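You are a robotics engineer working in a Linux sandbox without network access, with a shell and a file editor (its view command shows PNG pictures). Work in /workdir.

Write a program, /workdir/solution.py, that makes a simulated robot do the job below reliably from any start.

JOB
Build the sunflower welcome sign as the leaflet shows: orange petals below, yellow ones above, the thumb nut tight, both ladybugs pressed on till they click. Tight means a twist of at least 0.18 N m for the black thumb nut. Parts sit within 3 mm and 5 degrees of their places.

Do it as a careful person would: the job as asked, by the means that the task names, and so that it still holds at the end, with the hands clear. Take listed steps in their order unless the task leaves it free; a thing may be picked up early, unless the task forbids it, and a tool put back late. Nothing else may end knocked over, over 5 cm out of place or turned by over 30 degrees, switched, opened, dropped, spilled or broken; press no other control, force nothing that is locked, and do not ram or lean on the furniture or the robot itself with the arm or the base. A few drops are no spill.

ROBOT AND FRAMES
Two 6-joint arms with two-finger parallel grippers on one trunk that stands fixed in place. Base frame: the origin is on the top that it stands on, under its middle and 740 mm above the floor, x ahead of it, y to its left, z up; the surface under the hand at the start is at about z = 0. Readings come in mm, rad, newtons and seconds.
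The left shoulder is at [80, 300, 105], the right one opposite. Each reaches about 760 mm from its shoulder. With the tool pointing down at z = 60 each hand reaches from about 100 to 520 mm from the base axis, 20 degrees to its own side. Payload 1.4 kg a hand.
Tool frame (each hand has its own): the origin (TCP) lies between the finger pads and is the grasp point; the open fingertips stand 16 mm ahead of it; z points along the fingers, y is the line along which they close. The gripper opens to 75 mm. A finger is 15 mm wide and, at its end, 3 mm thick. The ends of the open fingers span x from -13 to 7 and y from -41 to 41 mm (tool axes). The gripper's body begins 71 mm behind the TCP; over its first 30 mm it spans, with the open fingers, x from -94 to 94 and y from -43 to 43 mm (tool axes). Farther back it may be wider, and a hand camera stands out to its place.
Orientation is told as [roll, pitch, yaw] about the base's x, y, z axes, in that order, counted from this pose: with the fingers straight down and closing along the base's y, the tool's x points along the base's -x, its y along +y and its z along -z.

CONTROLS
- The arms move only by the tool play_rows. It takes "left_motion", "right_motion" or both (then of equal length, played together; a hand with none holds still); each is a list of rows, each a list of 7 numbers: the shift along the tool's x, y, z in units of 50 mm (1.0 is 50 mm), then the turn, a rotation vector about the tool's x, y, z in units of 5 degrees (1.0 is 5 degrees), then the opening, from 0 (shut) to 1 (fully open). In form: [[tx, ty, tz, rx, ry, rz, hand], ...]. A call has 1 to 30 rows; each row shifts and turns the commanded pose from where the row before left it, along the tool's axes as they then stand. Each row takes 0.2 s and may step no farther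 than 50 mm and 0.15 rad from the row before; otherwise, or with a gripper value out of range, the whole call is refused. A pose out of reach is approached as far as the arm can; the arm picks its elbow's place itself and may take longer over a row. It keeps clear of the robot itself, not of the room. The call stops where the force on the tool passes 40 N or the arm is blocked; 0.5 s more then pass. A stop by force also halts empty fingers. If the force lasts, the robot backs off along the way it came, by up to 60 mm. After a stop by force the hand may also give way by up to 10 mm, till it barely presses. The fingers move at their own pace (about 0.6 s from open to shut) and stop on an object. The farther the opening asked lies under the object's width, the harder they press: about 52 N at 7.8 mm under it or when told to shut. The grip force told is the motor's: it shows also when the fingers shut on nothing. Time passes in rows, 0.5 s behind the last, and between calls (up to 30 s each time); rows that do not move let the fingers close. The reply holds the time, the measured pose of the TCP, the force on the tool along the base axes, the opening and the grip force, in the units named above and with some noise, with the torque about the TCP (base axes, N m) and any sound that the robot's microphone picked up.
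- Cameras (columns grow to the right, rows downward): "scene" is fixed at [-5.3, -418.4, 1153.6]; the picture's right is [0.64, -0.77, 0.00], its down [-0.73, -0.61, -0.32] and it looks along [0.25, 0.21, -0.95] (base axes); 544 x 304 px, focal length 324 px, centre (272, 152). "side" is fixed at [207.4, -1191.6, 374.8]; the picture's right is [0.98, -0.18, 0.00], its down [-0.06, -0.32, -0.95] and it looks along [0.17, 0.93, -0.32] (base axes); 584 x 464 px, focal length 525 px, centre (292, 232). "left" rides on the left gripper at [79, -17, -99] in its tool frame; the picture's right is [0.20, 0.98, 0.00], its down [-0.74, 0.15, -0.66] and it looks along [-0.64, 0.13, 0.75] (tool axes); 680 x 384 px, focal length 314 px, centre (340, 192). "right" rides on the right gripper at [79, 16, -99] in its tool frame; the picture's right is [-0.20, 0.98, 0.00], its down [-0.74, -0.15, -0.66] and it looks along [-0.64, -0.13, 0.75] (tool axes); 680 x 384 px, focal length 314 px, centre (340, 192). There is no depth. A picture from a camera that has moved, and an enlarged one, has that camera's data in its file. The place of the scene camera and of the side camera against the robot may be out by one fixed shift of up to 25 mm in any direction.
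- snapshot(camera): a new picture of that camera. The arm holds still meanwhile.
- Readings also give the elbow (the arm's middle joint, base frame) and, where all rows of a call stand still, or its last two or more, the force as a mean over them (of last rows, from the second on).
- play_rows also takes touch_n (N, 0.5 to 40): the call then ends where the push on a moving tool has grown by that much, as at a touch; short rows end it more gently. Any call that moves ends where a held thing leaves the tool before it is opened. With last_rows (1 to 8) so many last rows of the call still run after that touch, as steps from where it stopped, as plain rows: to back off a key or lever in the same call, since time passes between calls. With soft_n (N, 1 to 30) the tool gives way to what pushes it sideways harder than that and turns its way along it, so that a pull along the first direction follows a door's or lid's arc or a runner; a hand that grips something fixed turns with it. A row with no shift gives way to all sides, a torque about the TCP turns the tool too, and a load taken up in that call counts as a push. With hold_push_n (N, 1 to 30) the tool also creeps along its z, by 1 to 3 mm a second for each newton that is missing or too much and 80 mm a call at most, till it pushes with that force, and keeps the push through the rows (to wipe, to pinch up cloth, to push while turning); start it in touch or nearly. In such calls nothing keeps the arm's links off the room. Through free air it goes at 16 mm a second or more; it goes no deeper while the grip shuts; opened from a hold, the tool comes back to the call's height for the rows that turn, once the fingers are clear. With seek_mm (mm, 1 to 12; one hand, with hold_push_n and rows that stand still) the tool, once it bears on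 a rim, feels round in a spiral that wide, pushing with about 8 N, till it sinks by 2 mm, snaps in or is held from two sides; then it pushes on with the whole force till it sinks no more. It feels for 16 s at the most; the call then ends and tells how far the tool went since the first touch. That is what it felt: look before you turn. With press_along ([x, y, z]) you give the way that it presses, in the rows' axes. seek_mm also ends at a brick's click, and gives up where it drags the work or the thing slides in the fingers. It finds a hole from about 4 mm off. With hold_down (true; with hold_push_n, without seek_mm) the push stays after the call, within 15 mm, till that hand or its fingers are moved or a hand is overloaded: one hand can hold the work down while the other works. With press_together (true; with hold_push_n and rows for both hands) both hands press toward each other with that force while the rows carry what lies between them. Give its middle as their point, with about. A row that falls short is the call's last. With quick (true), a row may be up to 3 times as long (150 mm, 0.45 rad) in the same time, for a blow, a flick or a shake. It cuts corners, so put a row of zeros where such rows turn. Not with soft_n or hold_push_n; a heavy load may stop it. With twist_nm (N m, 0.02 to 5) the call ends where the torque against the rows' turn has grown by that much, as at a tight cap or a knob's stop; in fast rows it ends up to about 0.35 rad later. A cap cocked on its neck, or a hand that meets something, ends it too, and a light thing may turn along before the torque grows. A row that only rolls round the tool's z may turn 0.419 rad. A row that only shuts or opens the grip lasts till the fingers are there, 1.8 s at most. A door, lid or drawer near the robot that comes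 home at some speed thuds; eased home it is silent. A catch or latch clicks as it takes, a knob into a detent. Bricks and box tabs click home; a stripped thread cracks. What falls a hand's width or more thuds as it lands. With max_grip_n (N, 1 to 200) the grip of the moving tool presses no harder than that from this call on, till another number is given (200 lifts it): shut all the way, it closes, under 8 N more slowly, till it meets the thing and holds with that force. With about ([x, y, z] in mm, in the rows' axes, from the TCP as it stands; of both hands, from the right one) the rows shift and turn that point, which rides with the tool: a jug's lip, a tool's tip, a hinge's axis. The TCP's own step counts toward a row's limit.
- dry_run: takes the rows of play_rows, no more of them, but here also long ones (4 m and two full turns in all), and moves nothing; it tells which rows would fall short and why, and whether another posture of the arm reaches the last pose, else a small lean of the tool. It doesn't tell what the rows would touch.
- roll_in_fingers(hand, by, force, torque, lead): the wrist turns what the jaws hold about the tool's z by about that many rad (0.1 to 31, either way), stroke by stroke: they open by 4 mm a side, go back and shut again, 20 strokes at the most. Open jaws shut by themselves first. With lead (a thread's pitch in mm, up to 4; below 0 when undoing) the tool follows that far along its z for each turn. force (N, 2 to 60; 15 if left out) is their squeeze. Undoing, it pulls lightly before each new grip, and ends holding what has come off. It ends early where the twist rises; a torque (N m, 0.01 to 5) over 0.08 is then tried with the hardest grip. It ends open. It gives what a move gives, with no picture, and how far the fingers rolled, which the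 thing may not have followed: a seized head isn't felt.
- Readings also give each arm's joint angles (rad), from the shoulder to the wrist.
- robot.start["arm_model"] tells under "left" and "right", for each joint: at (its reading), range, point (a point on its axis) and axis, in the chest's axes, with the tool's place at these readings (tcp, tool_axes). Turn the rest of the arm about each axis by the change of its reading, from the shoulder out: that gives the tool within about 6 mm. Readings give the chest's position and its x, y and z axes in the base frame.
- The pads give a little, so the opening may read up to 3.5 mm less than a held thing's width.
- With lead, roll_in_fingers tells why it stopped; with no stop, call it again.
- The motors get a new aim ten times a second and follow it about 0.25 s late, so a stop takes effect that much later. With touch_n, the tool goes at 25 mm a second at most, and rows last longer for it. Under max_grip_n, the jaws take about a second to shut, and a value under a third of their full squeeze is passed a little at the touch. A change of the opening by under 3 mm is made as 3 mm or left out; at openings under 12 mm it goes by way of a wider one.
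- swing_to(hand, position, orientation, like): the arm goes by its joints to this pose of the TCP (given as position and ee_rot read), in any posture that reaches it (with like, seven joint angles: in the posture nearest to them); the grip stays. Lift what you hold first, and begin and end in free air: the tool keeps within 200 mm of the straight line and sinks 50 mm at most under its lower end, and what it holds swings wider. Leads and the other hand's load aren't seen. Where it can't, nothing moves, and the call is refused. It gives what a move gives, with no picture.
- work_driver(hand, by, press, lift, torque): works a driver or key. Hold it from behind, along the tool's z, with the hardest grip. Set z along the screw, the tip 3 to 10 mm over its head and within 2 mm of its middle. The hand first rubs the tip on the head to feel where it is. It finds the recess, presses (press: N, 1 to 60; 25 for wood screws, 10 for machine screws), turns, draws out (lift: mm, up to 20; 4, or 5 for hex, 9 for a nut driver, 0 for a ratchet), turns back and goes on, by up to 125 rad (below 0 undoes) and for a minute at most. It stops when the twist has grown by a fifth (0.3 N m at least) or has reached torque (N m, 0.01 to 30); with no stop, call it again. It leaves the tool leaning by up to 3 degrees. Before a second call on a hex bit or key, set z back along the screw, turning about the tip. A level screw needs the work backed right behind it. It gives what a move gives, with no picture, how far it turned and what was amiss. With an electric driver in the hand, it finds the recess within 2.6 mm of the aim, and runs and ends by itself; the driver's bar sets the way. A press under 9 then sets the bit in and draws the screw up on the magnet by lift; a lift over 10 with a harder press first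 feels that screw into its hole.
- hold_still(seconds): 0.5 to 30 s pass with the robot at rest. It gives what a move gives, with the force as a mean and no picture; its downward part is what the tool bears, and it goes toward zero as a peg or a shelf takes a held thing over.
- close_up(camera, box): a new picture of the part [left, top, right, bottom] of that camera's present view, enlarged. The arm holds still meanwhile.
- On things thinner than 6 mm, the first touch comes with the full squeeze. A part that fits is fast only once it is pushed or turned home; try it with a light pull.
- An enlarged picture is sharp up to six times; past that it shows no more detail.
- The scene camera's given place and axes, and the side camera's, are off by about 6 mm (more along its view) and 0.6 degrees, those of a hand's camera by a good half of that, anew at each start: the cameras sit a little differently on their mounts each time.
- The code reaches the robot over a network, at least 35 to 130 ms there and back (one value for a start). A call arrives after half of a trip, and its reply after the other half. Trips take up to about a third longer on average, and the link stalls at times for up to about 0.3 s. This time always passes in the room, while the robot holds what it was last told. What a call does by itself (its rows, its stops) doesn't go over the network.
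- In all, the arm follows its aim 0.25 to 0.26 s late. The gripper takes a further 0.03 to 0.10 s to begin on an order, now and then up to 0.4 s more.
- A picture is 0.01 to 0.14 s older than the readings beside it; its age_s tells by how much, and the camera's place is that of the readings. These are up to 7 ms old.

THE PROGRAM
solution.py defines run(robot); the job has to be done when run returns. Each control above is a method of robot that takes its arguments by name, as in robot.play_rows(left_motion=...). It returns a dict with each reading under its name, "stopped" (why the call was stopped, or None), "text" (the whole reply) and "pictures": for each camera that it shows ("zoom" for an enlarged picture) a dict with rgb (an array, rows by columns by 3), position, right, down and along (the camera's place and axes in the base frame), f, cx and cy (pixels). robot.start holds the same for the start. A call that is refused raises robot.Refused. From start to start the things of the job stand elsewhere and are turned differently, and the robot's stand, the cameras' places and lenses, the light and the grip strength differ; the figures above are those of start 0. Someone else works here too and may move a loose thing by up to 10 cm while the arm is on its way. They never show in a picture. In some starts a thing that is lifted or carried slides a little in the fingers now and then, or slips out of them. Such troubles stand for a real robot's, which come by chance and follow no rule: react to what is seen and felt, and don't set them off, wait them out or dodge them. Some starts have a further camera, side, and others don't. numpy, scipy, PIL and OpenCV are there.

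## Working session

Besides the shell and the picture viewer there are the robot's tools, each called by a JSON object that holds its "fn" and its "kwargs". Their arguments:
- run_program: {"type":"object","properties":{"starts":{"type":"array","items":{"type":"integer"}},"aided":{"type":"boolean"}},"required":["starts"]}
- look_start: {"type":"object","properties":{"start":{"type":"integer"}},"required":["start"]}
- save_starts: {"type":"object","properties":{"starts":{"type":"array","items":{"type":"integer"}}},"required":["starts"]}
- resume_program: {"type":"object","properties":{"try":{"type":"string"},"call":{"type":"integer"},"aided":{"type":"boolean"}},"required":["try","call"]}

Start 0 reads:
time: 0.0
left_position: [397.4, 293.9, 113.1]
left_ee_rot: [-0.014, 0.011, 0.007]
left_force: [-0.2, -0.1, 0.1]
left_ft_torque: [-0.01, 0.01, -0.02]
left_width: 74.9
left_grasp_force: 0.0
left_joint angles: [0.01, 0.438, 0.0, 1.339, 1.377, 1.557, 0.017]
left_elbow: [192.0, 299.1, 344.3]
right_position: [398.4, -293.2, 121.4]
right_ee_rot: [0.016, 0.019, -0.007]
right_force: [0.8, -0.4, 0.2]
right_ft_torque: [-0.01, -0.03, 0.02]
right_width: 74.9
right_grasp_force: 0.0
right_joint angles: [0.01, 0.45, 0.0, 1.286, 1.422, 1.555, 0.017]
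right_elbow: [194.9, -299.1, 342.9]
chest position: [-0.1, -0.1, 105.0]
chest axes: [[1.0, 0.0, 0.0], [0.0, 1.0, 0.0], [0.0, 0.0, 1.0]]
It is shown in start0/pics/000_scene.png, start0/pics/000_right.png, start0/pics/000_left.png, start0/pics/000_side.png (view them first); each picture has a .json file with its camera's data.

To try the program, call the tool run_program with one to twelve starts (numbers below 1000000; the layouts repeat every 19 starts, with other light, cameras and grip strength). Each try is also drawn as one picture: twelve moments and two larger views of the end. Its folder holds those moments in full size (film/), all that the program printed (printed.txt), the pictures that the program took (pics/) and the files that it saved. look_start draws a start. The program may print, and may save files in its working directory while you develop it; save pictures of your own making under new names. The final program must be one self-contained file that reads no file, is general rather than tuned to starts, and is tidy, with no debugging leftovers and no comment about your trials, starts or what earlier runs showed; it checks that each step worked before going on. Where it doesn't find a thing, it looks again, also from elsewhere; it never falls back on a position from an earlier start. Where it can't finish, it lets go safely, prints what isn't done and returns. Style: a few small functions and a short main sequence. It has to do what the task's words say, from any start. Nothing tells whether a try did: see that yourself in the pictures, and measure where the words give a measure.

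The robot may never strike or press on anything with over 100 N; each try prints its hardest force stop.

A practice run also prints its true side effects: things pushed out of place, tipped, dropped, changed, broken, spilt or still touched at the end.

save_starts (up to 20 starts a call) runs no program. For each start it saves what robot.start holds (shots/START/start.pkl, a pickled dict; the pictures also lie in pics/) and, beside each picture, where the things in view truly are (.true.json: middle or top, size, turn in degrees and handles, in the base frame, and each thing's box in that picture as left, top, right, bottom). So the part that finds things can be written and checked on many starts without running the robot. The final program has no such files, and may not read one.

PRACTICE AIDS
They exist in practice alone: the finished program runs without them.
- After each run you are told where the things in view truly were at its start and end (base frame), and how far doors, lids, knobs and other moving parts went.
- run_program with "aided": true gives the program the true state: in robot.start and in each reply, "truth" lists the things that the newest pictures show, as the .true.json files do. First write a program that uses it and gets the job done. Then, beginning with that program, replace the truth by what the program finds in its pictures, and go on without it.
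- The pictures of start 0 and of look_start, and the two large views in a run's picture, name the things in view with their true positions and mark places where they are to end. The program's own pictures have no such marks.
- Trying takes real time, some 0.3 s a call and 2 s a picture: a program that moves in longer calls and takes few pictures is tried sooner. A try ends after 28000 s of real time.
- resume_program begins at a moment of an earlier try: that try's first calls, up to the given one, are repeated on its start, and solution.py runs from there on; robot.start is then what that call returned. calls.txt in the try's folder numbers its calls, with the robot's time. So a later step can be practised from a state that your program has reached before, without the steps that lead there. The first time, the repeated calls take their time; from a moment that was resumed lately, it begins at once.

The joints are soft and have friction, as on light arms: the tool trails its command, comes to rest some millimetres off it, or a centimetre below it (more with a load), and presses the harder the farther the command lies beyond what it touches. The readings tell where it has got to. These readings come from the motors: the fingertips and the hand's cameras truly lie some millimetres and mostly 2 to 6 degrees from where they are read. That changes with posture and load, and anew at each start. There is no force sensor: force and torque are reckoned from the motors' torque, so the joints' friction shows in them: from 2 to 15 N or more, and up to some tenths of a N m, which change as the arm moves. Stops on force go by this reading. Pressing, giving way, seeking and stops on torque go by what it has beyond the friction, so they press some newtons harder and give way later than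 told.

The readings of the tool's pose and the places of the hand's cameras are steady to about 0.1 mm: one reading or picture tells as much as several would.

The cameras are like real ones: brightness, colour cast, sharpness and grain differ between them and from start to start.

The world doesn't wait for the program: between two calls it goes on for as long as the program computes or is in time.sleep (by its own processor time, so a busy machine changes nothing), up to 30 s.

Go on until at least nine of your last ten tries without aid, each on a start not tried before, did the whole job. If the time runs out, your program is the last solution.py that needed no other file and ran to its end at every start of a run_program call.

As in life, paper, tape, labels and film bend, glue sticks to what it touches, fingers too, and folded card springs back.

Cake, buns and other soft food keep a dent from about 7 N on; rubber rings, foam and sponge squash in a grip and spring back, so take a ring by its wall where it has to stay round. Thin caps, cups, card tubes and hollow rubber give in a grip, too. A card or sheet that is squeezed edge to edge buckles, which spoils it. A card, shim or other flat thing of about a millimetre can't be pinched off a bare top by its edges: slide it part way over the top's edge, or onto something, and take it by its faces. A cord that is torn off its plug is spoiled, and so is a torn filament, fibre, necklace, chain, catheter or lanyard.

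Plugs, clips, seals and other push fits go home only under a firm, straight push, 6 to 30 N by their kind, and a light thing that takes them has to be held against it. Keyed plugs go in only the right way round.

```bash
cd /workdir; ls -laR . | head -50; cat start0/pics/*.json | head -100; nproc; free -g; python3 -c "import cv2, scipy, numpy, sys; print(cv2.__version__, scipy.__version__, numpy.__version__, sys.version)"
```

```text
.:
total 16
drwxr-xr-x  4 agent agent 4096 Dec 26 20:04 .
drwxr-xr-x 22 root  root  4096 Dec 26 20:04 ..
drwxr-xr-x  2 agent agent 4096 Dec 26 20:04 pics
drwxr-xr-x  3 agent agent 4096 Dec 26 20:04 start0

./pics:
total 8
drwxr-xr-x 2 agent agent 4096 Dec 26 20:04 .
drwxr-xr-x 4 agent agent 4096 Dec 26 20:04 ..

./start0:
total 12
drwxr-xr-x 3 agent agent 4096 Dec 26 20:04 .
drwxr-xr-x 4 agent agent 4096 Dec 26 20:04 ..
drwxr-xr-x 2 agent agent 4096 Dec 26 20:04 pics

./start0/pics:
total 1484
drwxr-xr-x 2 agent agent   4096 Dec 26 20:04 .
drwxr-xr-x 3 agent agent   4096 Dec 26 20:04 ..
-rw-r--r-- 1 agent agent    195 Jan  1  1970 000_left.json
-rw-r--r-- 1 agent agent 385449 Jan  1  1970 000_left.png
-rw-r--r-- 1 agent agent    196 Jan  1  1970 000_right.json
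-rw-r--r-- 1 agent agent 397617 Jan  1  1970 000_right.png
-rw-r--r-- 1 agent agent    194 Jan  1  1970 000_scene.json
-rw-r--r-- 1 agent agent 295157 Jan  1  1970 000_scene.png
-rw-r--r-- 1 agent agent    196 Jan  1  1970 000_side.json
-rw-r--r-- 1 agent agent 402609 Jan  1  1970 000_side.png
{"position": [319.8, 278.5, 213.3], "right": [-0.2096, 0.9777, -0.0113], "down": [0.7443, 0.1671, 0.6466], "along": [0.6341, 0.1271, -0.7627], "f": 314.0, "cx": 340.0, "cy": 192.0, "age_s": 0.05}{"position": [320.7, -277.4, 222.0], "right": [0.2112, 0.9773, 0.0115], "down": [0.7489, -0.1694, 0.6407], "along": [0.6282, -0.1268, -0.7676], "f": 314.0, "cx": 340.0, "cy": 192.0, "age_s": 0.05}{"position": [-5.3, -418.4, 1153.6], "right": [0.6422, -0.7665, 0.0], "down": [-0.7256, -0.608, -0.3222], "along": [0.247, 0.2069, -0.9467], "f": 324.5, "cx": 272.0, "cy": 152.0, "age_s": 0.034}{"position": [207.4, -1191.6, 374.8], "right": [0.9833, -0.1821, 0.0], "down": [-0.0586, -0.3163, -0.9469], "along": [0.1725, 0.931, -0.3216], "f": 525.2, "cx": 292.0, "cy": 232.0, "age_s": 0.043}2
               total        used        free      shared  buff/cache   available
Mem:               3           0           3           0           0           3
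Swap:              0           0           0
4.12.0 1.16.1 2.3.5 3.13.15 (main, Aug  5 2026, 12:25:43) [GCC 15.3.0]
```

View /workdir/start0/pics/000_scene.png

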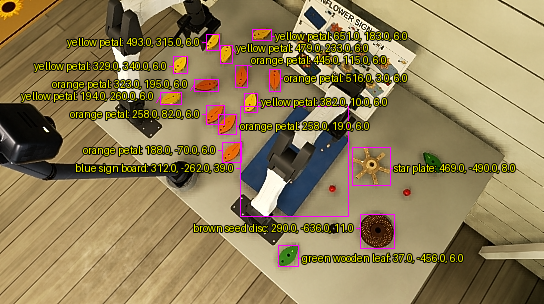

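View /workdir/start0/pics/000_right.png

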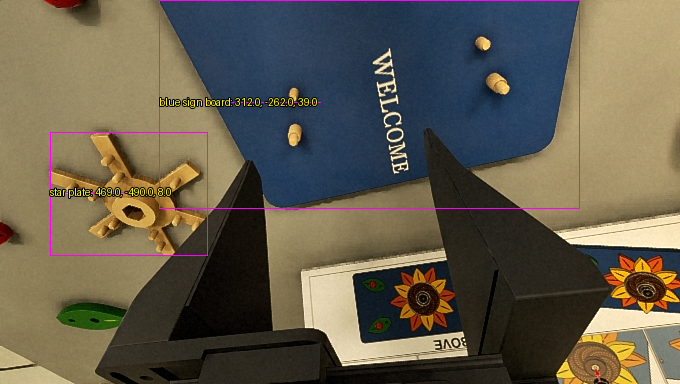

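View /workdir/start0/pics/000_left.png

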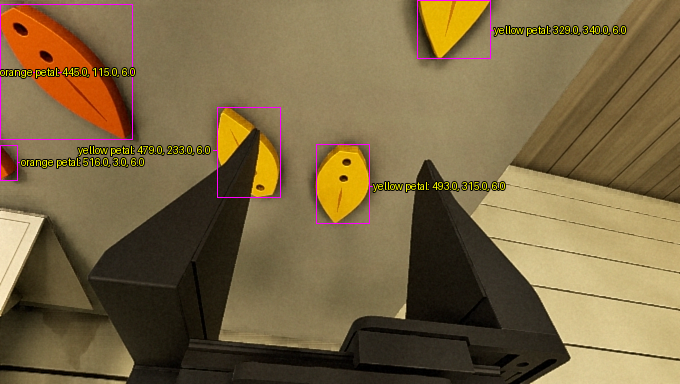

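View /workdir/start0/pics/000_side.png

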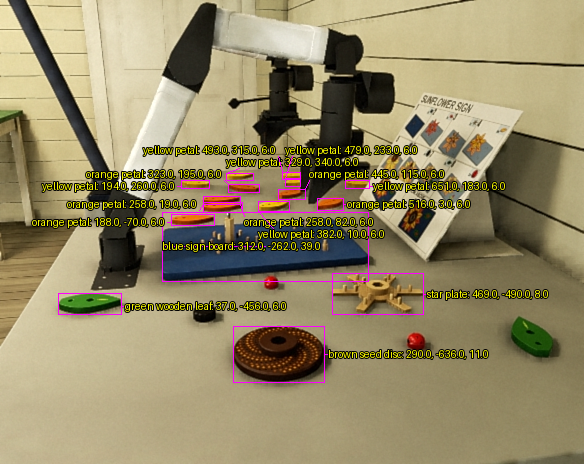

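{"fn": "save_starts", "kwargs": {"starts": [0,1,2,3,4,5,6,7,8,9,10,11,12,13,14,15,16,17,18]}}

```text
shots/0: start.pkl, pics/000_scene.true.json, pics/000_right.true.json, pics/000_left.true.json, pics/000_side.true.json
shots/1: start.pkl, pics/000_scene.true.json, pics/000_right.true.json, pics/000_left.true.json, pics/000_side.true.json
shots/2: start.pkl, pics/000_scene.true.json, pics/000_right.true.json, pics/000_left.true.json, pics/000_side.true.json
shots/3: start.pkl, pics/000_scene.true.json, pics/000_right.true.json, pics/000_left.true.json, pics/000_side.true.json
shots/4: start.pkl, pics/000_scene.true.json, pics/000_right.true.json, pics/000_left.true.json, pics/000_side.true.json
shots/5: start.pkl, pics/000_scene.true.json, pics/000_right.true.json, pics/000_left.true.json, pics/000_side.true.json
shots/6: start.pkl, pics/000_scene.true.json, pics/000_right.true.json, pics/000_left.true.json, pics/000_side.true.json
shots/7: start.pkl, pics/000_scene.true.json, pics/000_right.true.json, pics/000_left.true.json, pics/000_side.true.json
shots/8: start.pkl, pics/000_scene.true.json, pics/000_right.true.json, pics/000_left.true.json, pics/000_side.true.json
shots/9: start.pkl, pics/000_scene.true.json, pics/000_right.true.json, pics/000_left.true.json, pics/000_side.true.json
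shots/10: start.pkl, pics/000_scene.true.json, pics/000_right.true.json, pics/000_left.true.json, pics/000_side.true.json
shots/11: start.pkl, pics/000_scene.true.json, pics/000_right.true.json, pics/000_left.true.json, pics/000_side.true.json
shots/12: start.pkl, pics/000_scene.true.json, pics/000_right.true.json, pics/000_left.true.json, pics/000_side.true.json
shots/13: start.pkl, pics/000_scene.true.json, pics/000_right.true.json, pics/000_left.true.json, pics/000_side.true.json
shots/14: start.pkl, pics/000_scene.true.json, pics/000_right.true.json, pics/000_left.true.json, pics/000_side.true.json
shots/15: start.pkl, pics/000_scene.true.json, pics/000_right.true.json, pics/000_left.true.json, pics/000_side.true.json
shots/16: start.pkl, pics/000_scene.true.json, pics/000_right.true.json, pics/000_left.true.json, pics/000_side.true.json
shots/17: start.pkl, pics/000_scene.true.json, pics/000_right.true.json, pics/000_left.true.json, pics/000_side.true.json
shots/18: start.pkl, pics/000_scene.true.json, pics/000_right.true.json, pics/000_left.true.json, pics/000_side.true.json
```

{"fn": "look_start", "kwargs": {"start": 1}}

```text
time: 0.0
left_position: [398.1, 292.9, 113.1]
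left_ee_rot: [-0.016, 0.007, 0.003]
left_force: [-0.3, 0.0, -0.6]
left_ft_torque: [-0.06, 0.0, -0.01]
left_width: 75.0
left_grasp_force: 0.1
left_joint angles: [0.01, 0.438, 0.0, 1.339, 1.372, 1.555, 0.014]
left_elbow: [192.0, 298.9, 343.9]
right_position: [397.9, -294.3, 121.3]
right_ee_rot: [0.016, 0.021, 0.019]
right_force: [0.2, 1.0, -0.8]
right_ft_torque: [0.0, 0.0, 0.02]
right_width: 75.0
right_grasp_force: 0.1
right_joint angles: [0.01, 0.452, 0.0, 1.288, 1.422, 1.555, -0.007]
right_elbow: [195.1, -298.8, 342.9]
chest position: [0.0, 0.2, 105.0]
chest axes: [[1.0, 0.0, 0.0], [0.0, 1.0, 0.0], [0.0, 0.0, 1.0]]
pictures: runs/002_start1/pics/000_scene.png, runs/002_start1/pics/000_right.png, runs/002_start1/pics/000_left.png, runs/002_start1/pics/000_side.png
```

```bash
cd /workdir; ls -R shots/0 runs; for c in scene right left side; do echo $c; cat shots/0/pics/000_$c.true.json; echo; done; python3 -c "
import pickle
s=pickle.load(open('shots/0/start.pkl','rb'))
for k,v in s.items():
    if k!='pictures': print(k, v)
print({k:{a:(b if a!='rgb' else b.shape) for a,b in v.items()} for k,v in s['pictures'].items()})
"
```

```text
runs:
002_start1

runs/002_start1:
pics

runs/002_start1/pics:
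000_left.json
000_left.png
000_right.json
000_right.png
000_scene.json
000_scene.png
000_side.json
000_side.png

shots/0:
pics
start.pkl

shots/0/pics:
000_left.json
000_left.png
000_left.true.json
000_right.json
000_right.png
000_right.true.json
000_scene.json
000_scene.png
000_scene.true.json
000_side.json
000_side.png
000_side.true.json
scene
{"time_s": 0.0, "things": [{"name": "blue sign board", "centre": [312.0, -262.0, 39.0], "size": [360.0, 235.0, 78.0], "yaw": 2.0, "tilt": 0, "foot_top_z": [0.0, 78.0], "box": [240, 106, 348, 216]}, {"name": "orange petal", "centre": [258.0, 19.0, 6.0], "size": [92.0, 45.0, 11.0], "yaw": 0.0, "tilt": 0, "foot_top_z": [0.0, 11.0], "box": [218, 114, 236, 134]}, {"name": "orange petal", "centre": [258.0, 82.0, 6.0], "size": [92.0, 45.0, 11.0], "yaw": 1.0, "tilt": 0, "foot_top_z": [0.0, 11.0], "box": [206, 105, 224, 124]}, {"name": "orange petal", "centre": [323.0, 195.0, 6.0], "size": [92.0, 45.0, 11.0], "yaw": 144.0, "tilt": 0, "foot_top_z": [0.0, 11.0], "box": [194, 79, 218, 91]}, {"name": "orange petal", "centre": [188.0, -70.0, 6.0], "size": [92.0, 45.0, 11.0], "yaw": -1.0, "tilt": 0, "foot_top_z": [0.0, 11.0], "box": [222, 142, 241, 162]}, {"name": "orange petal", "centre": [516.0, 3.0, 6.0], "size": [92.0, 45.0, 11.0], "yaw": -141.0, "tilt": 0, "foot_top_z": [0.0, 11.0], "box": [269, 69, 280, 91]}, {"name": "orange petal", "centre": [445.0, 115.0, 6.0], "size": [92.0, 45.0, 11.0], "yaw": 34.0, "tilt": 0, "foot_top_z": [0.0, 11.0], "box": [235, 65, 247, 87]}, {"name": "star plate", "centre": [469.0, -490.0, 8.0], "size": [128.0, 140.0, 17.0], "yaw": -100.0, "tilt": 0, "foot_top_z": [0.0, 17.0], "box": [352, 147, 390, 185]}, {"name": "yellow petal", "centre": [329.0, 340.0, 6.0], "size": [82.0, 45.0, 11.0], "yaw": 11.0, "tilt": 0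, "foot_top_z": [0.0, 11.0], "box": [173, 56, 187, 73]}, {"name": "yellow petal", "centre": [194.0, 260.0, 6.0], "size": [82.0, 45.0, 11.0], "yaw": 157.0, "tilt": 0, "foot_top_z": [0.0, 11.0], "box": [160, 92, 181, 104]}, {"name": "yellow petal", "centre": [382.0, 10.0, 6.0], "size": [82.0, 45.0, 11.0], "yaw": 23.0, "tilt": 0, "foot_top_z": [0.0, 11.0], "box": [244, 93, 257, 112]}, {"name": "yellow petal", "centre": [479.0, 233.0, 6.0], "size": [82.0, 45.0, 11.0], "yaw": -154.0, "tilt": 0, "foot_top_z": [0.0, 11.0], "box": [220, 45, 232, 63]}, {"name": "yellow petal", "centre": [493.0, 315.0, 6.0], "size": [82.0, 45.0, 11.0], "yaw": 6.0, "tilt": 0, "foot_top_z": [0.0, 11.0], "box": [206, 34, 219, 50]}, {"name": "yellow petal", "centre": [651.0, 183.0, 6.0], "size": [82.0, 45.0, 11.0], "yaw": -28.0, "tilt": 0, "foot_top_z": [0.0, 11.0], "box": [252, 29, 271, 40]}, {"name": "brown seed disc", "centre": [290.0, -636.0, 11.0], "size": [112.0, 112.0, 22.0], "yaw": -89.0, "tilt": 0, "foot_top_z": [0.0, 22.0], "box": [360, 214, 394, 248]}, {"name": "green wooden leaf", "centre": [37.0, -456.0, 6.0], "size": [88.0, 47.0, 11.0], "yaw": -6.0, "tilt": 0, "foot_top_z": [0.0, 11.0], "box": [278, 245, 298, 266]}]}
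right
{"time_s": 0.0, "things": [{"name": "blue sign board", "centre": [312.0, -262.0, 39.0], "size": [360.0, 235.0, 78.0], "yaw": 2.0, "tilt": 0, "foot_top_z": [0.0, 78.0], "box": [159, 0, 579, 208]}, {"name": "orange petal", "centre": [258.0, 19.0, 6.0], "size": [92.0, 45.0, 11.0], "yaw": 0.0, "tilt": 0, "foot_top_z": [0.0, 11.0]}, {"name": "orange petal", "centre": [258.0, 82.0, 6.0], "size": [92.0, 45.0, 11.0], "yaw": 1.0, "tilt": 0, "foot_top_z": [0.0, 11.0]}, {"name": "orange petal", "centre": [323.0, 195.0, 6.0], "size": [92.0, 45.0, 11.0], "yaw": 144.0, "tilt": 0, "foot_top_z": [0.0, 11.0]}, {"name": "orange petal", "centre": [188.0, -70.0, 6.0], "size": [92.0, 45.0, 11.0], "yaw": -1.0, "tilt": 0, "foot_top_z": [0.0, 11.0]}, {"name": "orange petal", "centre": [516.0, 3.0, 6.0], "size": [92.0, 45.0, 11.0], "yaw": -141.0, "tilt": 0, "foot_top_z": [0.0, 11.0]}, {"name": "orange petal", "centre": [445.0, 115.0, 6.0], "size": [92.0, 45.0, 11.0], "yaw": 34.0, "tilt": 0, "foot_top_z": [0.0, 11.0]}, {"name": "star plate", "centre": [469.0, -490.0, 8.0], "size": [128.0, 140.0, 17.0], "yaw": -100.0, "tilt": 0, "foot_top_z": [0.0, 17.0], "box": [50, 132, 207, 255]}, {"name": "yellow petal", "centre": [329.0, 340.0, 6.0], "size": [82.0, 45.0, 11.0], "yaw": 11.0, "tilt": 0, "foot_top_z": [0.0, 11.0]}, {"name": "yellow petal", "centre": [194.0, 260.0, 6.0], "size": [82.0, 45.0, 11.0], "yaw": 157.0, "tilt": 0, "foot_top_z": [0.0, 11.0]}, {"name": "yellow petal", "centre": [382.0, 10.0, 6.0], "size": [82.0, 45.0, 11.0], "yaw": 23.0, "tilt": 0, "foot_top_z": [0.0, 11.0]}, {"name": "yellow petal", "centre": [479.0, 233.0, 6.0], "size": [82.0, 45.0, 11.0], "yaw": -154.0, "tilt": 0, "foot_top_z": [0.0, 11.0]}, {"name": "yellow petal", "centre": [493.0, 315.0, 6.0], "size": [82.0, 45.0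, 11.0], "yaw": 6.0, "tilt": 0, "foot_top_z": [0.0, 11.0]}, {"name": "yellow petal", "centre": [651.0, 183.0, 6.0], "size": [82.0, 45.0, 11.0], "yaw": -28.0, "tilt": 0, "foot_top_z": [0.0, 11.0]}, {"name": "brown seed disc", "centre": [290.0, -636.0, 11.0], "size": [112.0, 112.0, 22.0], "yaw": -89.0, "tilt": 0, "foot_top_z": [0.0, 22.0]}, {"name": "green wooden leaf", "centre": [37.0, -456.0, 6.0], "size": [88.0, 47.0, 11.0], "yaw": -6.0, "tilt": 0, "foot_top_z": [0.0, 11.0]}]}
left
{"time_s": 0.0, "things": [{"name": "blue sign board", "centre": [312.0, -262.0, 39.0], "size": [360.0, 235.0, 78.0], "yaw": 2.0, "tilt": 0, "foot_top_z": [0.0, 78.0]}, {"name": "orange petal", "centre": [258.0, 19.0, 6.0], "size": [92.0, 45.0, 11.0], "yaw": 0.0, "tilt": 0, "foot_top_z": [0.0, 11.0]}, {"name": "orange petal", "centre": [258.0, 82.0, 6.0], "size": [92.0, 45.0, 11.0], "yaw": 1.0, "tilt": 0, "foot_top_z": [0.0, 11.0]}, {"name": "orange petal", "centre": [323.0, 195.0, 6.0], "size": [92.0, 45.0, 11.0], "yaw": 144.0, "tilt": 0, "foot_top_z": [0.0, 11.0]}, {"name": "orange petal", "centre": [188.0, -70.0, 6.0], "size": [92.0, 45.0, 11.0], "yaw": -1.0, "tilt": 0, "foot_top_z": [0.0, 11.0]}, {"name": "orange petal", "centre": [516.0, 3.0, 6.0], "size": [92.0, 45.0, 11.0], "yaw": -141.0, "tilt": 0, "foot_top_z": [0.0, 11.0], "box": [0, 145, 17, 180]}, {"name": "orange petal", "centre": [445.0, 115.0, 6.0], "size": [92.0, 45.0, 11.0], "yaw": 34.0, "tilt": 0, "foot_top_z": [0.0, 11.0], "box": [0, 4, 132, 139]}, {"name": "star plate", "centre": [469.0, -490.0, 8.0], "size": [128.0, 140.0, 17.0], "yaw": -100.0, "tilt": 0, "foot_top_z": [0.0, 17.0]}, {"name": "yellow petal", "centre": [329.0, 340.0, 6.0], "size": [82.0, 45.0, 11.0], "yaw": 11.0, "tilt": 0, "foot_top_z": [0.0, 11.0], "box":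 [417, 0, 490, 58]}, {"name": "yellow petal", "centre": [194.0, 260.0, 6.0], "size": [82.0, 45.0, 11.0], "yaw": 157.0, "tilt": 0, "foot_top_z": [0.0, 11.0]}, {"name": "yellow petal", "centre": [382.0, 10.0, 6.0], "size": [82.0, 45.0, 11.0], "yaw": 23.0, "tilt": 0, "foot_top_z": [0.0, 11.0]}, {"name": "yellow petal", "centre": [479.0, 233.0, 6.0], "size": [82.0, 45.0, 11.0], "yaw": -154.0, "tilt": 0, "foot_top_z": [0.0, 11.0], "box": [217, 107, 280, 197]}, {"name": "yellow petal", "centre": [493.0, 315.0, 6.0], "size": [82.0, 45.0, 11.0], "yaw": 6.0, "tilt": 0, "foot_top_z": [0.0, 11.0], "box": [316, 144, 369, 223]}, {"name": "yellow petal", "centre": [651.0, 183.0, 6.0], "size": [82.0, 45.0, 11.0], "yaw": -28.0, "tilt": 0, "foot_top_z": [0.0, 11.0]}, {"name": "brown seed disc", "centre": [290.0, -636.0, 11.0], "size": [112.0, 112.0, 22.0], "yaw": -89.0, "tilt": 0, "foot_top_z": [0.0, 22.0]}, {"name": "green wooden leaf", "centre": [37.0, -456.0, 6.0], "size": [88.0, 47.0, 11.0], "yaw": -6.0, "tilt": 0, "foot_top_z": [0.0, 11.0]}]}
side
{"time_s": 0.0, "things": [{"name": "blue sign board", "centre": [312.0, -262.0, 39.0], "size": [360.0, 235.0, 78.0], "yaw": 2.0, "tilt": 0, "foot_top_z": [0.0, 78.0], "box": [162, 212, 368, 281]}, {"name": "orange petal", "centre": [258.0, 19.0, 6.0], "size": [92.0, 45.0, 11.0], "yaw": 0.0, "tilt": 0, "foot_top_z": [0.0, 11.0], "box": [203, 202, 242, 212]}, {"name": "orange petal", "centre": [258.0, 82.0, 6.0], "size": [92.0, 45.0, 11.0], "yaw": 1.0, "tilt": 0, "foot_top_z": [0.0, 11.0], "box": [203, 196, 240, 204]}, {"name": "orange petal", "centre": [323.0, 195.0, 6.0], "size": [92.0, 45.0, 11.0], "yaw": 144.0, "tilt": 0, "foot_top_z": [0.0, 11.0], "box": [228, 184, 259, 192]}, {"name": "orange petal", "centre": [188.0, -70.0, 6.0], "size":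 [92.0, 45.0, 11.0], "yaw": -1.0, "tilt": 0, "foot_top_z": [0.0, 11.0], "box": [171, 214, 214, 225]}, {"name": "orange petal", "centre": [516.0, 3.0, 6.0], "size": [92.0, 45.0, 11.0], "yaw": -141.0, "tilt": 0, "foot_top_z": [0.0, 11.0], "box": [317, 198, 343, 210]}, {"name": "orange petal", "centre": [445.0, 115.0, 6.0], "size": [92.0, 45.0, 11.0], "yaw": 34.0, "tilt": 0, "foot_top_z": [0.0, 11.0], "box": [278, 189, 305, 199]}, {"name": "star plate", "centre": [469.0, -490.0, 8.0], "size": [128.0, 140.0, 17.0], "yaw": -100.0, "tilt": 0, "foot_top_z": [0.0, 17.0], "box": [332, 273, 423, 314]}, {"name": "yellow petal", "centre": [329.0, 340.0, 6.0], "size": [82.0, 45.0, 11.0], "yaw": 11.0, "tilt": 0, "foot_top_z": [0.0, 11.0], "box": [226, 173, 253, 180]}, {"name": "yellow petal", "centre": [194.0, 260.0, 6.0], "size": [82.0, 45.0, 11.0], "yaw": 157.0, "tilt": 0, "foot_top_z": [0.0, 11.0], "box": [181, 180, 209, 188]}, {"name": "yellow petal", "centre": [382.0, 10.0, 6.0], "size": [82.0, 45.0, 11.0], "yaw": 23.0, "tilt": 0, "foot_top_z": [0.0, 11.0], "box": [258, 201, 289, 211]}, {"name": "yellow petal", "centre": [479.0, 233.0, 6.0], "size": [82.0, 45.0, 11.0], "yaw": -154.0, "tilt": 0, "foot_top_z": [0.0, 11.0], "box": [285, 178, 300, 186]}, {"name": "yellow petal", "centre": [493.0, 315.0, 6.0], "size": [82.0, 45.0, 11.0], "yaw": 6.0, "tilt": 0, "foot_top_z": [0.0, 11.0], "box": [282, 172, 300, 179]}, {"name": "yellow petal", "centre": [651.0, 183.0, 6.0], "size": [82.0, 45.0, 11.0], "yaw": -28.0, "tilt": 0, "foot_top_z": [0.0, 11.0], "box": [345, 180, 369, 188]}, {"name": "brown seed disc", "centre": [290.0, -636.0, 11.0], "size": [112.0, 112.0, 22.0], "yaw": -89.0, "tilt": 0, "foot_top_z": [0.0, 22.0], "box": [233, 326, 324, 382]}, {"name": "green wooden leaf", "centre":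 [37.0, -456.0, 6.0], "size": [88.0, 47.0, 11.0], "yaw": -6.0, "tilt": 0, "foot_top_z": [0.0, 11.0], "box": [58, 293, 121, 314]}]}
stopped None
text time: 0.0
left_position: [397.4, 293.9, 113.1]
left_ee_rot: [-0.014, 0.011, 0.007]
left_force: [-0.2, -0.1, 0.1]
left_ft_torque: [-0.01, 0.01, -0.02]
left_width: 74.9
left_grasp_force: 0.0
left_joint angles: [0.01, 0.438, 0.0, 1.339, 1.377, 1.557, 0.017]
left_elbow: [192.0, 299.1, 344.3]
right_position: [398.4, -293.2, 121.4]
right_ee_rot: [0.016, 0.019, -0.007]
right_force: [0.8, -0.4, 0.2]
right_ft_torque: [-0.01, -0.03, 0.02]
right_width: 74.9
right_grasp_force: 0.0
right_joint angles: [0.01, 0.45, 0.0, 1.286, 1.422, 1.555, 0.017]
right_elbow: [194.9, -299.1, 342.9]
chest position: [-0.1, -0.1, 105.0]
chest axes: [[1.0, 0.0, 0.0], [0.0, 1.0, 0.0], [0.0, 0.0, 1.0]]
time 0.0
left_position [397.4, 293.9, 113.1]
left_ee_rot [-0.014, 0.011, 0.007]
left_force [-0.2, -0.1, 0.1]
left_ft_torque [-0.01, 0.01, -0.02]
left_width 74.9
left_grasp_force 0.0
left_joint angles [0.01, 0.438, 0.0, 1.339, 1.377, 1.557, 0.017]
left_elbow [192.0, 299.1, 344.3]
right_position [398.4, -293.2, 121.4]
right_ee_rot [0.016, 0.019, -0.007]
right_force [0.8, -0.4, 0.2]
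right_ft_torque [-0.01, -0.03, 0.02]
right_width 74.9
right_grasp_force 0.0
right_joint angles [0.01, 0.45, 0.0, 1.286, 1.422, 1.555, 0.017]
right_elbow [194.9, -299.1, 342.9]
chest position [-0.1, -0.1, 105.0]
chest axes [[1.0, 0.0, 0.0], [0.0, 1.0, 0.0], [0.0, 0.0, 1.0]]
arm_model {'left': {'at': [0.0096, 0.4379, 0.0, 1.33814, 1.37637, 1.55736, 0.0171], 'range': [[-2.58309, 3.01942], [-1.53589, 2.05949], [0.0, 0.0], [0.03491, 3.05433], [-1.53589, 1.53589], [0.03491, 3.10669], [-2.05949, 2.05949]], 'point': [[60.0, 300.0, -40.9], [80.0, 299.8, 0.0], [80.0, 299.8, 0.0], [192.0, 298.7, 239.1], [444.0, 296.3, 247.9], [482.7, 295.9, 173.5], [442.8, 295.8, 138.6]], 'axis': [[0.0, 0.0, -1.0], [0.0097, 1.0, 0.0], [0.0, 0.0, 0.0], [0.0097, 1.0, 0.0], [0.0097, 1.0, 0.0], [0.9999, -0.0097, -0.0109], [0.011, 0.0133, 0.9999]], 'slides': [False, False, False, False, False, False, False], 'tcp': [397.4, 293.8, 8.1], 'tool_axes': [[-0.9999, -0.0075, 0.0111], [-0.0076, 0.9999, -0.0132], [-0.011, -0.0133, -0.9999]]}, 'right': {'at': [0.00977, 0.45099, 0.0, 1.28718, 1.42175, 1.55456, 0.01728], 'range': [[-2.58309, 3.01942], [-1.53589, 2.05949], [0.0, 0.0], [0.03491, 3.05433], [-1.53589, 1.53589], [0.03491, 3.10669], [-2.05949, 2.05949]], 'point': [[60.0, -300.0, -40.9], [80.0, -299.8, 0.0], [80.0, -299.8, 0.0], [195.1, -298.7, 237.6], [446.6, -296.2, 256.0], [484.8, -295.8, 181.3], [444.6, -295.7, 146.7]], 'axis': [[0.0, 0.0, 1.0], [-0.0098, 1.0, 0.0], [0.0, 0.0, 0.0], [-0.0098, 1.0, 0.0], [-0.0098, 1.0, 0.0], [-0.9998, -0.0098, 0.0182], [-0.0184, 0.016, -0.9997]], 'slides': [False, False, False, False, False, False, False], 'tcp': [398.2, -293.2, 16.6], 'tool_axes': [[-0.9998, 0.0075, 0.0185], [0.0078, 0.9998, 0.0158], [-0.0184, 0.016, -0.9997]]}}
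{'scene': {'position': array([  -5.3, -418.4, 1153.6]), 'right': array([ 0.6422, -0.7665,  0.    ]), 'down': array([-0.7256, -0.608 , -0.3222]), 'along': array([ 0.247 ,  0.2069, -0.9467]), 'f': 324.5, 'cx': 272.0, 'cy': 152.0, 'age_s': 0.034, 'rgb': (304, 544, 3)}, 'right': {'position': array([ 320.7, -277.4,  222. ]), 'right': array([0.2112, 0.9773, 0.0115]), 'down': array([ 0.7489, -0.1694,  0.6407]), 'along': array([ 0.6282, -0.1268, -0.7676]), 'f': 314.0, 'cx': 340.0, 'cy': 192.0, 'age_s': 0.05, 'rgb': (384, 680, 3)}, 'left': {'position': array([319.8, 278.5, 213.3]), 'right': array([-0.2096,  0.9777, -0.0113]), 'down': array([0.7443, 0.1671, 0.6466]), 'along': array([ 0.6341,  0.1271, -0.7627]), 'f': 314.0, 'cx': 340.0, 'cy': 192.0, 'age_s': 0.05, 'rgb': (384, 680, 3)}, 'side': {'position': array([  207.4, -1191.6,   374.8]), 'right': array([ 0.9833, -0.1821,  0.    ]), 'down': array([-0.0586, -0.3163, -0.9469]), 'along': array([ 0.1725,  0.931 , -0.3216]), 'f': 525.2, 'cx': 292.0, 'cy': 232.0, 'age_s': 0.043, 'rgb': (464, 584, 3)}}
```

View /workdir/runs/002_start1/pics/000_scene.png

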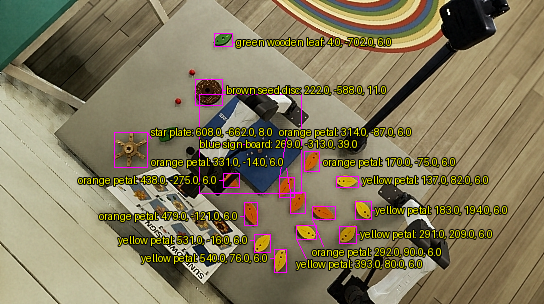

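```bash
cd /workdir; mkdir -p tmp; cat > mont.py <<'E'
import cv2, numpy as np, pickle, sys
def mont(ims, cols, path, scale=1.0, labels=None):
    h=max(i.shape[0] for i in ims); w=max(i.shape[1] for i in ims)
    rows=(len(ims)+cols-1)//cols
    M=np.zeros((rows*h,cols*w,3),np.uint8)
    for k,i in enumerate(ims):
        i=i.copy()
        if i.ndim==2: i=np.dstack([i]*3)
        if labels: cv2.putText(i,str(labels[k]),(4,16),0,0.55,(255,0,255),2)
        M[(k//cols)*h:(k//cols)*h+i.shape[0],(k%cols)*w:(k%cols)*w+i.shape[1]]=i
    if scale!=1: M=cv2.resize(M,None,fx=scale,fy=scale,interpolation=cv2.INTER_AREA if scale<1 else cv2.INTER_CUBIC)
    cv2.imwrite(path,M)
E
python3 -c "
from mont import *
S=[pickle.load(open(f'shots/{i}/start.pkl','rb')) for i in range(19)]
for i,s in enumerate(S):
    p=s['pictures']; print(i, list(p), p['scene']['position'], p['scene']['f'], p['scene']['rgb'].shape, p['right']['f'], p['right']['rgb'].shape, p['side']['position'] if 'side' in p else None, s['left_position'], s['right_position'])
mont([s['pictures']['scene']['rgb'][...,::-1] for s in S[:9]],3,'tmp/a.png',labels=range(9))
mont([s['pictures']['scene']['rgb'][...,::-1] for s in S[9:]],3,'tmp/b.png',labels=range(9,19))
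"
```

```text
0 ['scene', 'right', 'left', 'side'] [  -5.3 -418.4 1153.6] 324.5 (304, 544, 3) 314.0 (384, 680, 3) [  207.4 -1191.6   374.8] [397.4, 293.9, 113.1] [398.4, -293.2, 121.4]
1 ['scene', 'right', 'left', 'side'] [ 399.7  -83.3 1229.6] 303.3 (304, 544, 3) 314.0 (384, 680, 3) [ -551.5 -1201.9   755.7] [398.1, 292.9, 113.1] [397.9, -294.3, 121.3]
2 ['scene', 'right', 'left', 'side'] [ 331.6 -409.3 1211.6] 276.6 (304, 544, 3) 314.0 (384, 680, 3) [  171.9 -1248.7   354.4] [397.8, 292.6, 113.3] [397.5, -293.7, 121.7]
3 ['scene', 'right', 'left', 'side'] [  24.7 -427.  1132.6] 266.7 (304, 544, 3) 314.0 (384, 680, 3) [ -479.6 -1138.5   684.9] [397.3, 293.4, 112.7] [398.0, -294.6, 121.6]
4 ['scene', 'right', 'left', 'side'] [  13.9 -301.3 1208.6] 406.1 (304, 544, 3) 314.0 (384, 680, 3) [ -437.7 -1411.    574.3] [398.6, 294.0, 115.4] [398.7, -293.0, 121.3]
5 ['scene', 'right', 'left', 'side'] [  19.5 -206.2 1144.5] 417.6 (304, 544, 3) 314.0 (384, 680, 3) [ -218.7 -1485.8   381.9] [397.0, 292.9, 112.7] [398.8, -294.9, 121.4]
6 ['scene', 'right', 'left', 'side'] [ -93.8 -226.5 1158.8] 417.6 (304, 544, 3) 314.0 (384, 680, 3) [  146.  -1127.    455.1] [398.4, 292.9, 109.3] [398.7, -293.4, 120.9]
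7 ['scene', 'right', 'left', 'side'] [ 359.6 -299.7 1222.8] 236.8 (304, 544, 3) 314.0 (384, 680, 3) [ -474.  -1191.5   644.9] [398.3, 293.6, 113.3] [398.1, -294.1, 121.2]
8 ['scene', 'right', 'left', 'side'] [-128.6 -569.3 1488.9] 389.1 (304, 544, 3) 314.0 (384, 680, 3) [ -284.7 -1504.2   538. ] [397.6, 294.2, 112.6] [399.0, -294.0, 121.7]
9 ['scene', 'right', 'left', 'side'] [ 102.3  -92.5 1186.7] 404.3 (304, 544, 3) 314.0 (384, 680, 3) [  109.2 -1127.1   434.2] [397.7, 293.5, 105.3] [399.1, -294.0, 121.4]
10 ['scene', 'right', 'left', 'side'] [  42.9  -27.2 1146. ] 292.9 (304, 544, 3) 314.0 (384, 680, 3) [ -580.4 -1733.3   530.3] [398.2, 293.0, 112.6] [398.9, -293.4, 121.3]
11 ['scene', 'right', 'left', 'side'] [  16.8 -147.9 1188.1] 376.0 (304, 544, 3) 314.0 (384, 680, 3) [-328.4 -879.1  509.2] [398.4, 292.5, 112.8] [399.0, -294.0, 121.5]
12 ['scene', 'right', 'left', 'side'] [  63.7 -221.1 1218.3] 417.6 (304, 544, 3) 314.0 (384, 680, 3) [ -514.6 -1268.9   671.7] [397.0, 292.5, 113.0] [399.0, -293.5, 121.5]
13 ['scene', 'right', 'left', 'side'] [   1.9 -284.1 1187.9] 400.8 (304, 544, 3) 314.0 (384, 680, 3) [ -561.8 -1270.4   509.8] [397.8, 293.2, 105.6] [399.5, -293.7, 121.9]
14 ['scene', 'right', 'left', 'side'] [ -36.9 -196.4 1232.7] 417.6 (304, 544, 3) 314.0 (384, 680, 3) [-465.1  546.8  511. ] [397.7, 293.4, 112.6] [397.9, -294.2, 121.7]
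15 ['scene', 'right', 'left', 'side'] [ -21.7 -396.9 1198.4] 319.7 (304, 544, 3) 314.0 (384, 680, 3) [-416.9  573.5  497.3] [397.5, 292.1, 112.3] [398.9, -294.5, 121.4]
16 ['scene', 'right', 'left', 'side'] [ -29.3 -209.9 1161.4] 417.6 (304, 544, 3) 314.0 (384, 680, 3) [ -238.8 -1105.6   482.8] [397.7, 293.4, 113.4] [398.2, -293.7, 121.3]
17 ['scene', 'right', 'left', 'side'] [ 118.1 -452.3 1485.3] 362.5 (304, 544, 3) 314.0 (384, 680, 3) [-1670.   1861.6   840.5] [397.4, 293.7, 112.2] [398.9, -293.5, 121.1]
18 ['scene', 'right', 'left', 'side'] [ -67.4 -165.2 1135. ] 378.2 (304, 544, 3) 314.0 (384, 680, 3) [ -485.2 -1306.7   569.7] [397.3, 293.5, 113.9] [398.9, -293.1, 121.7]
```

View /workdir/tmp/a.png

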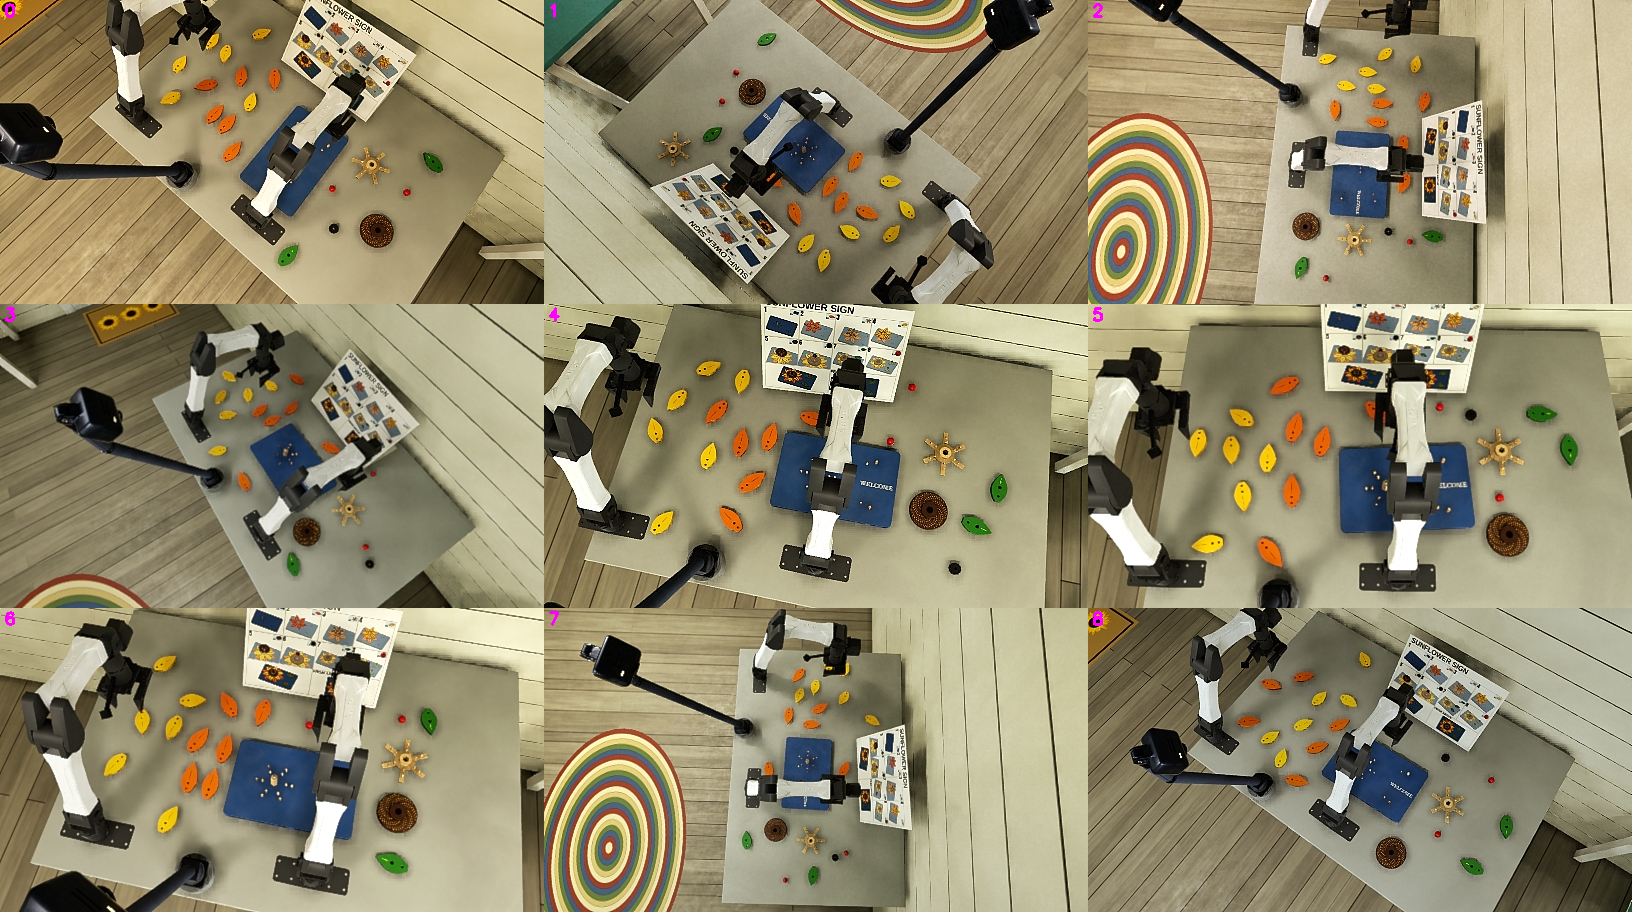

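View /workdir/tmp/b.png

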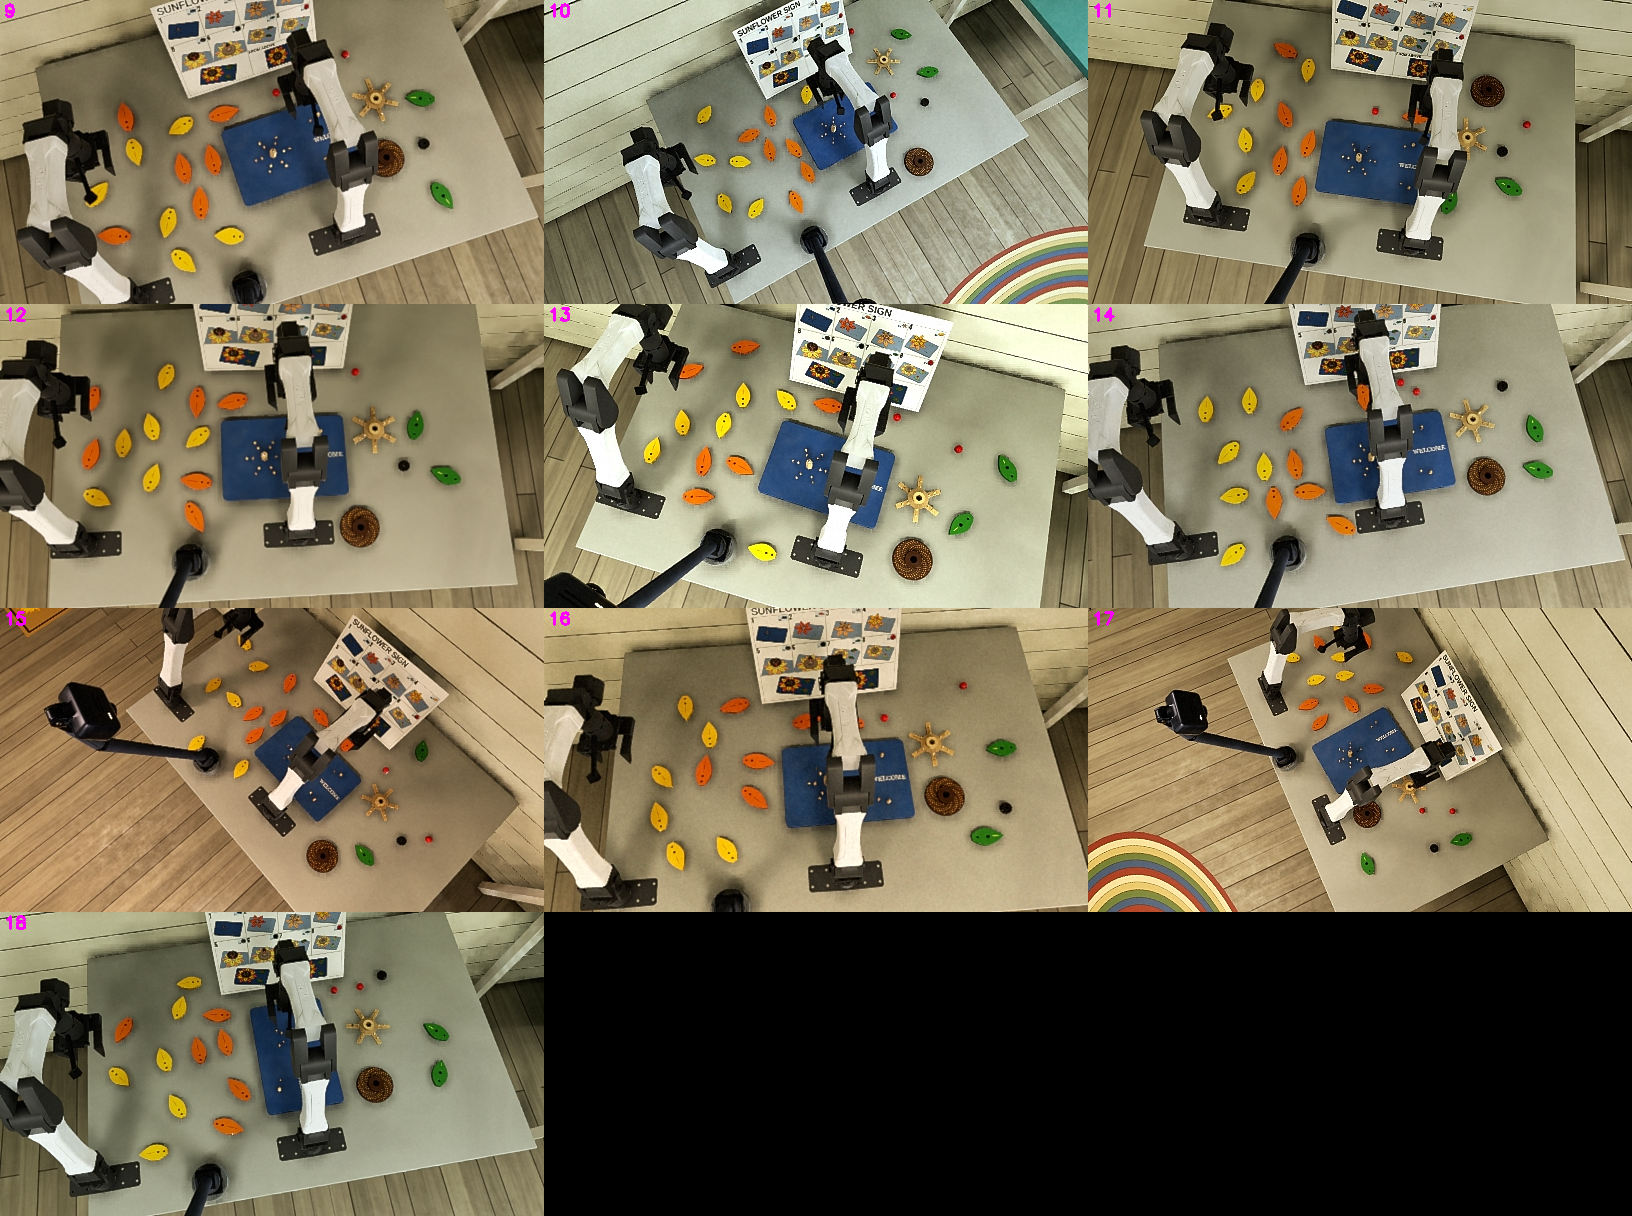

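```bash
cd /workdir; cat > solution.py <<'E'
import numpy as np, pickle
from scipy.spatial.transform import Rotation as Rot
R0=np.diag([-1.,1,-1])
def rot(rpy): return Rot.from_euler('xyz',rpy).as_matrix()@R0
def run(robot):
    r=robot.close_up(camera='side',box=[360,85,520,270]); print(r['text'])
    r=robot.swing_to(hand='right',position=[330,-300,260],orientation=[0,0,0]); print(r['text']); print(r.keys())
    r=robot.snapshot(camera='right'); print(r['text'])
    r=robot.swing_to(hand='right',position=[380,-300,200],orientation=[0,-0.5,0]); print(r['text'])
    r=robot.snapshot(camera='right')
    r=robot.swing_to(hand='right',position=[420,-300,330],orientation=[0,-0.1,0]); print(r['text'])
    r=robot.snapshot(camera='right')
    r=robot.swing_to(hand='right',position=[200,-650,250],orientation=[0,0,-0.8]); print(r['text'])
    r=robot.snapshot(camera='right')
    r=robot.snapshot(camera='scene')
    r=robot.close_up(camera='scene',box=[290,0,425,125])
    r=robot.close_up(camera='scene',box=[235,100,355,220])
    r=robot.close_up(camera='side',box=[160,200,370,290])
E
```

```text
(no output)
```

{"fn": "run_program", "kwargs": {"starts": [0]}}

```text
start 0: the program crashed; ended at 0 s after 2 calls; force stops 0; side effects: none; picture: runs/003_start0/film.png
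truly, at the start (base frame, mm): blue sign board middle [312.0, -262.0, 39.0], turned 2.0 degrees; orange petal middle [258.0, 19.0, 6.0], turned 0.0 degrees; orange petal middle [258.0, 82.0, 6.0], turned 1.0 degrees; orange petal middle [323.0, 195.0, 6.0], turned 144.0 degrees; orange petal middle [188.0, -70.0, 6.0], turned -1.0 degrees; orange petal middle [516.0, 3.0, 6.0], turned -141.0 degrees; orange petal middle [445.0, 115.0, 6.0], turned 34.0 degrees; star plate middle [469.0, -490.0, 8.0], turned -100.0 degrees; yellow petal middle [329.0, 340.0, 6.0], turned 11.0 degrees; yellow petal middle [194.0, 260.0, 6.0], turned 157.0 degrees; yellow petal middle [382.0, 10.0, 6.0], turned 23.0 degrees; yellow petal middle [479.0, 233.0, 6.0], turned -154.0 degrees; yellow petal middle [493.0, 315.0, 6.0], turned 6.0 degrees; yellow petal middle [651.0, 183.0, 6.0], turned -28.0 degrees; brown seed disc middle [290.0, -636.0, 11.0], turned -89.0 degrees; green wooden leaf middle [37.0, -456.0, 6.0], turned -6.0 degrees
truly, at the end (base frame, mm): blue sign board middle [312.0, -262.0, 39.0], turned 2.0 degrees; orange petal middle [258.0, 19.0, 6.0], turned 0.0 degrees; orange petal middle [258.0, 82.0, 6.0], turned 1.0 degrees; orange petal middle [323.0, 195.0, 6.0], turned 144.0 degrees; orange petal middle [188.0, -70.0, 6.0], turned -1.0 degrees; orange petal middle [516.0, 3.0, 6.0], turned -141.0 degrees; orange petal middle [445.0, 115.0, 6.0], turned 34.0 degrees; star plate middle [469.0, -490.0, 8.0], turned -100.0 degrees; yellow petal middle [329.0, 340.0, 6.0], turned 11.0 degrees; yellow petal middle [194.0, 260.0, 6.0], turned 157.0 degrees; yellow petal middle [382.0, 10.0, 6.0], turned 23.0 degrees; yellow petal middle [479.0, 233.0, 6.0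], turned -154.0 degrees; yellow petal middle [493.0, 315.0, 6.0], turned 6.0 degrees; yellow petal middle [651.0, 183.0, 6.0], turned -28.0 degrees; brown seed disc middle [290.0, -636.0, 11.0], turned -89.0 degrees; green wooden leaf middle [37.0, -456.0, 6.0], turned -6.0 degrees
2.51 times; it has an f, cx and cy of its own
Traceback (most recent call last):
  File "solution.py", line 7, in run
    r=robot.swing_to(hand='right',position=[330,-300,260],orientation=[0,0,0]); print(r['text']); print(r.keys())
Refused: it found no way there; nothing moved
```

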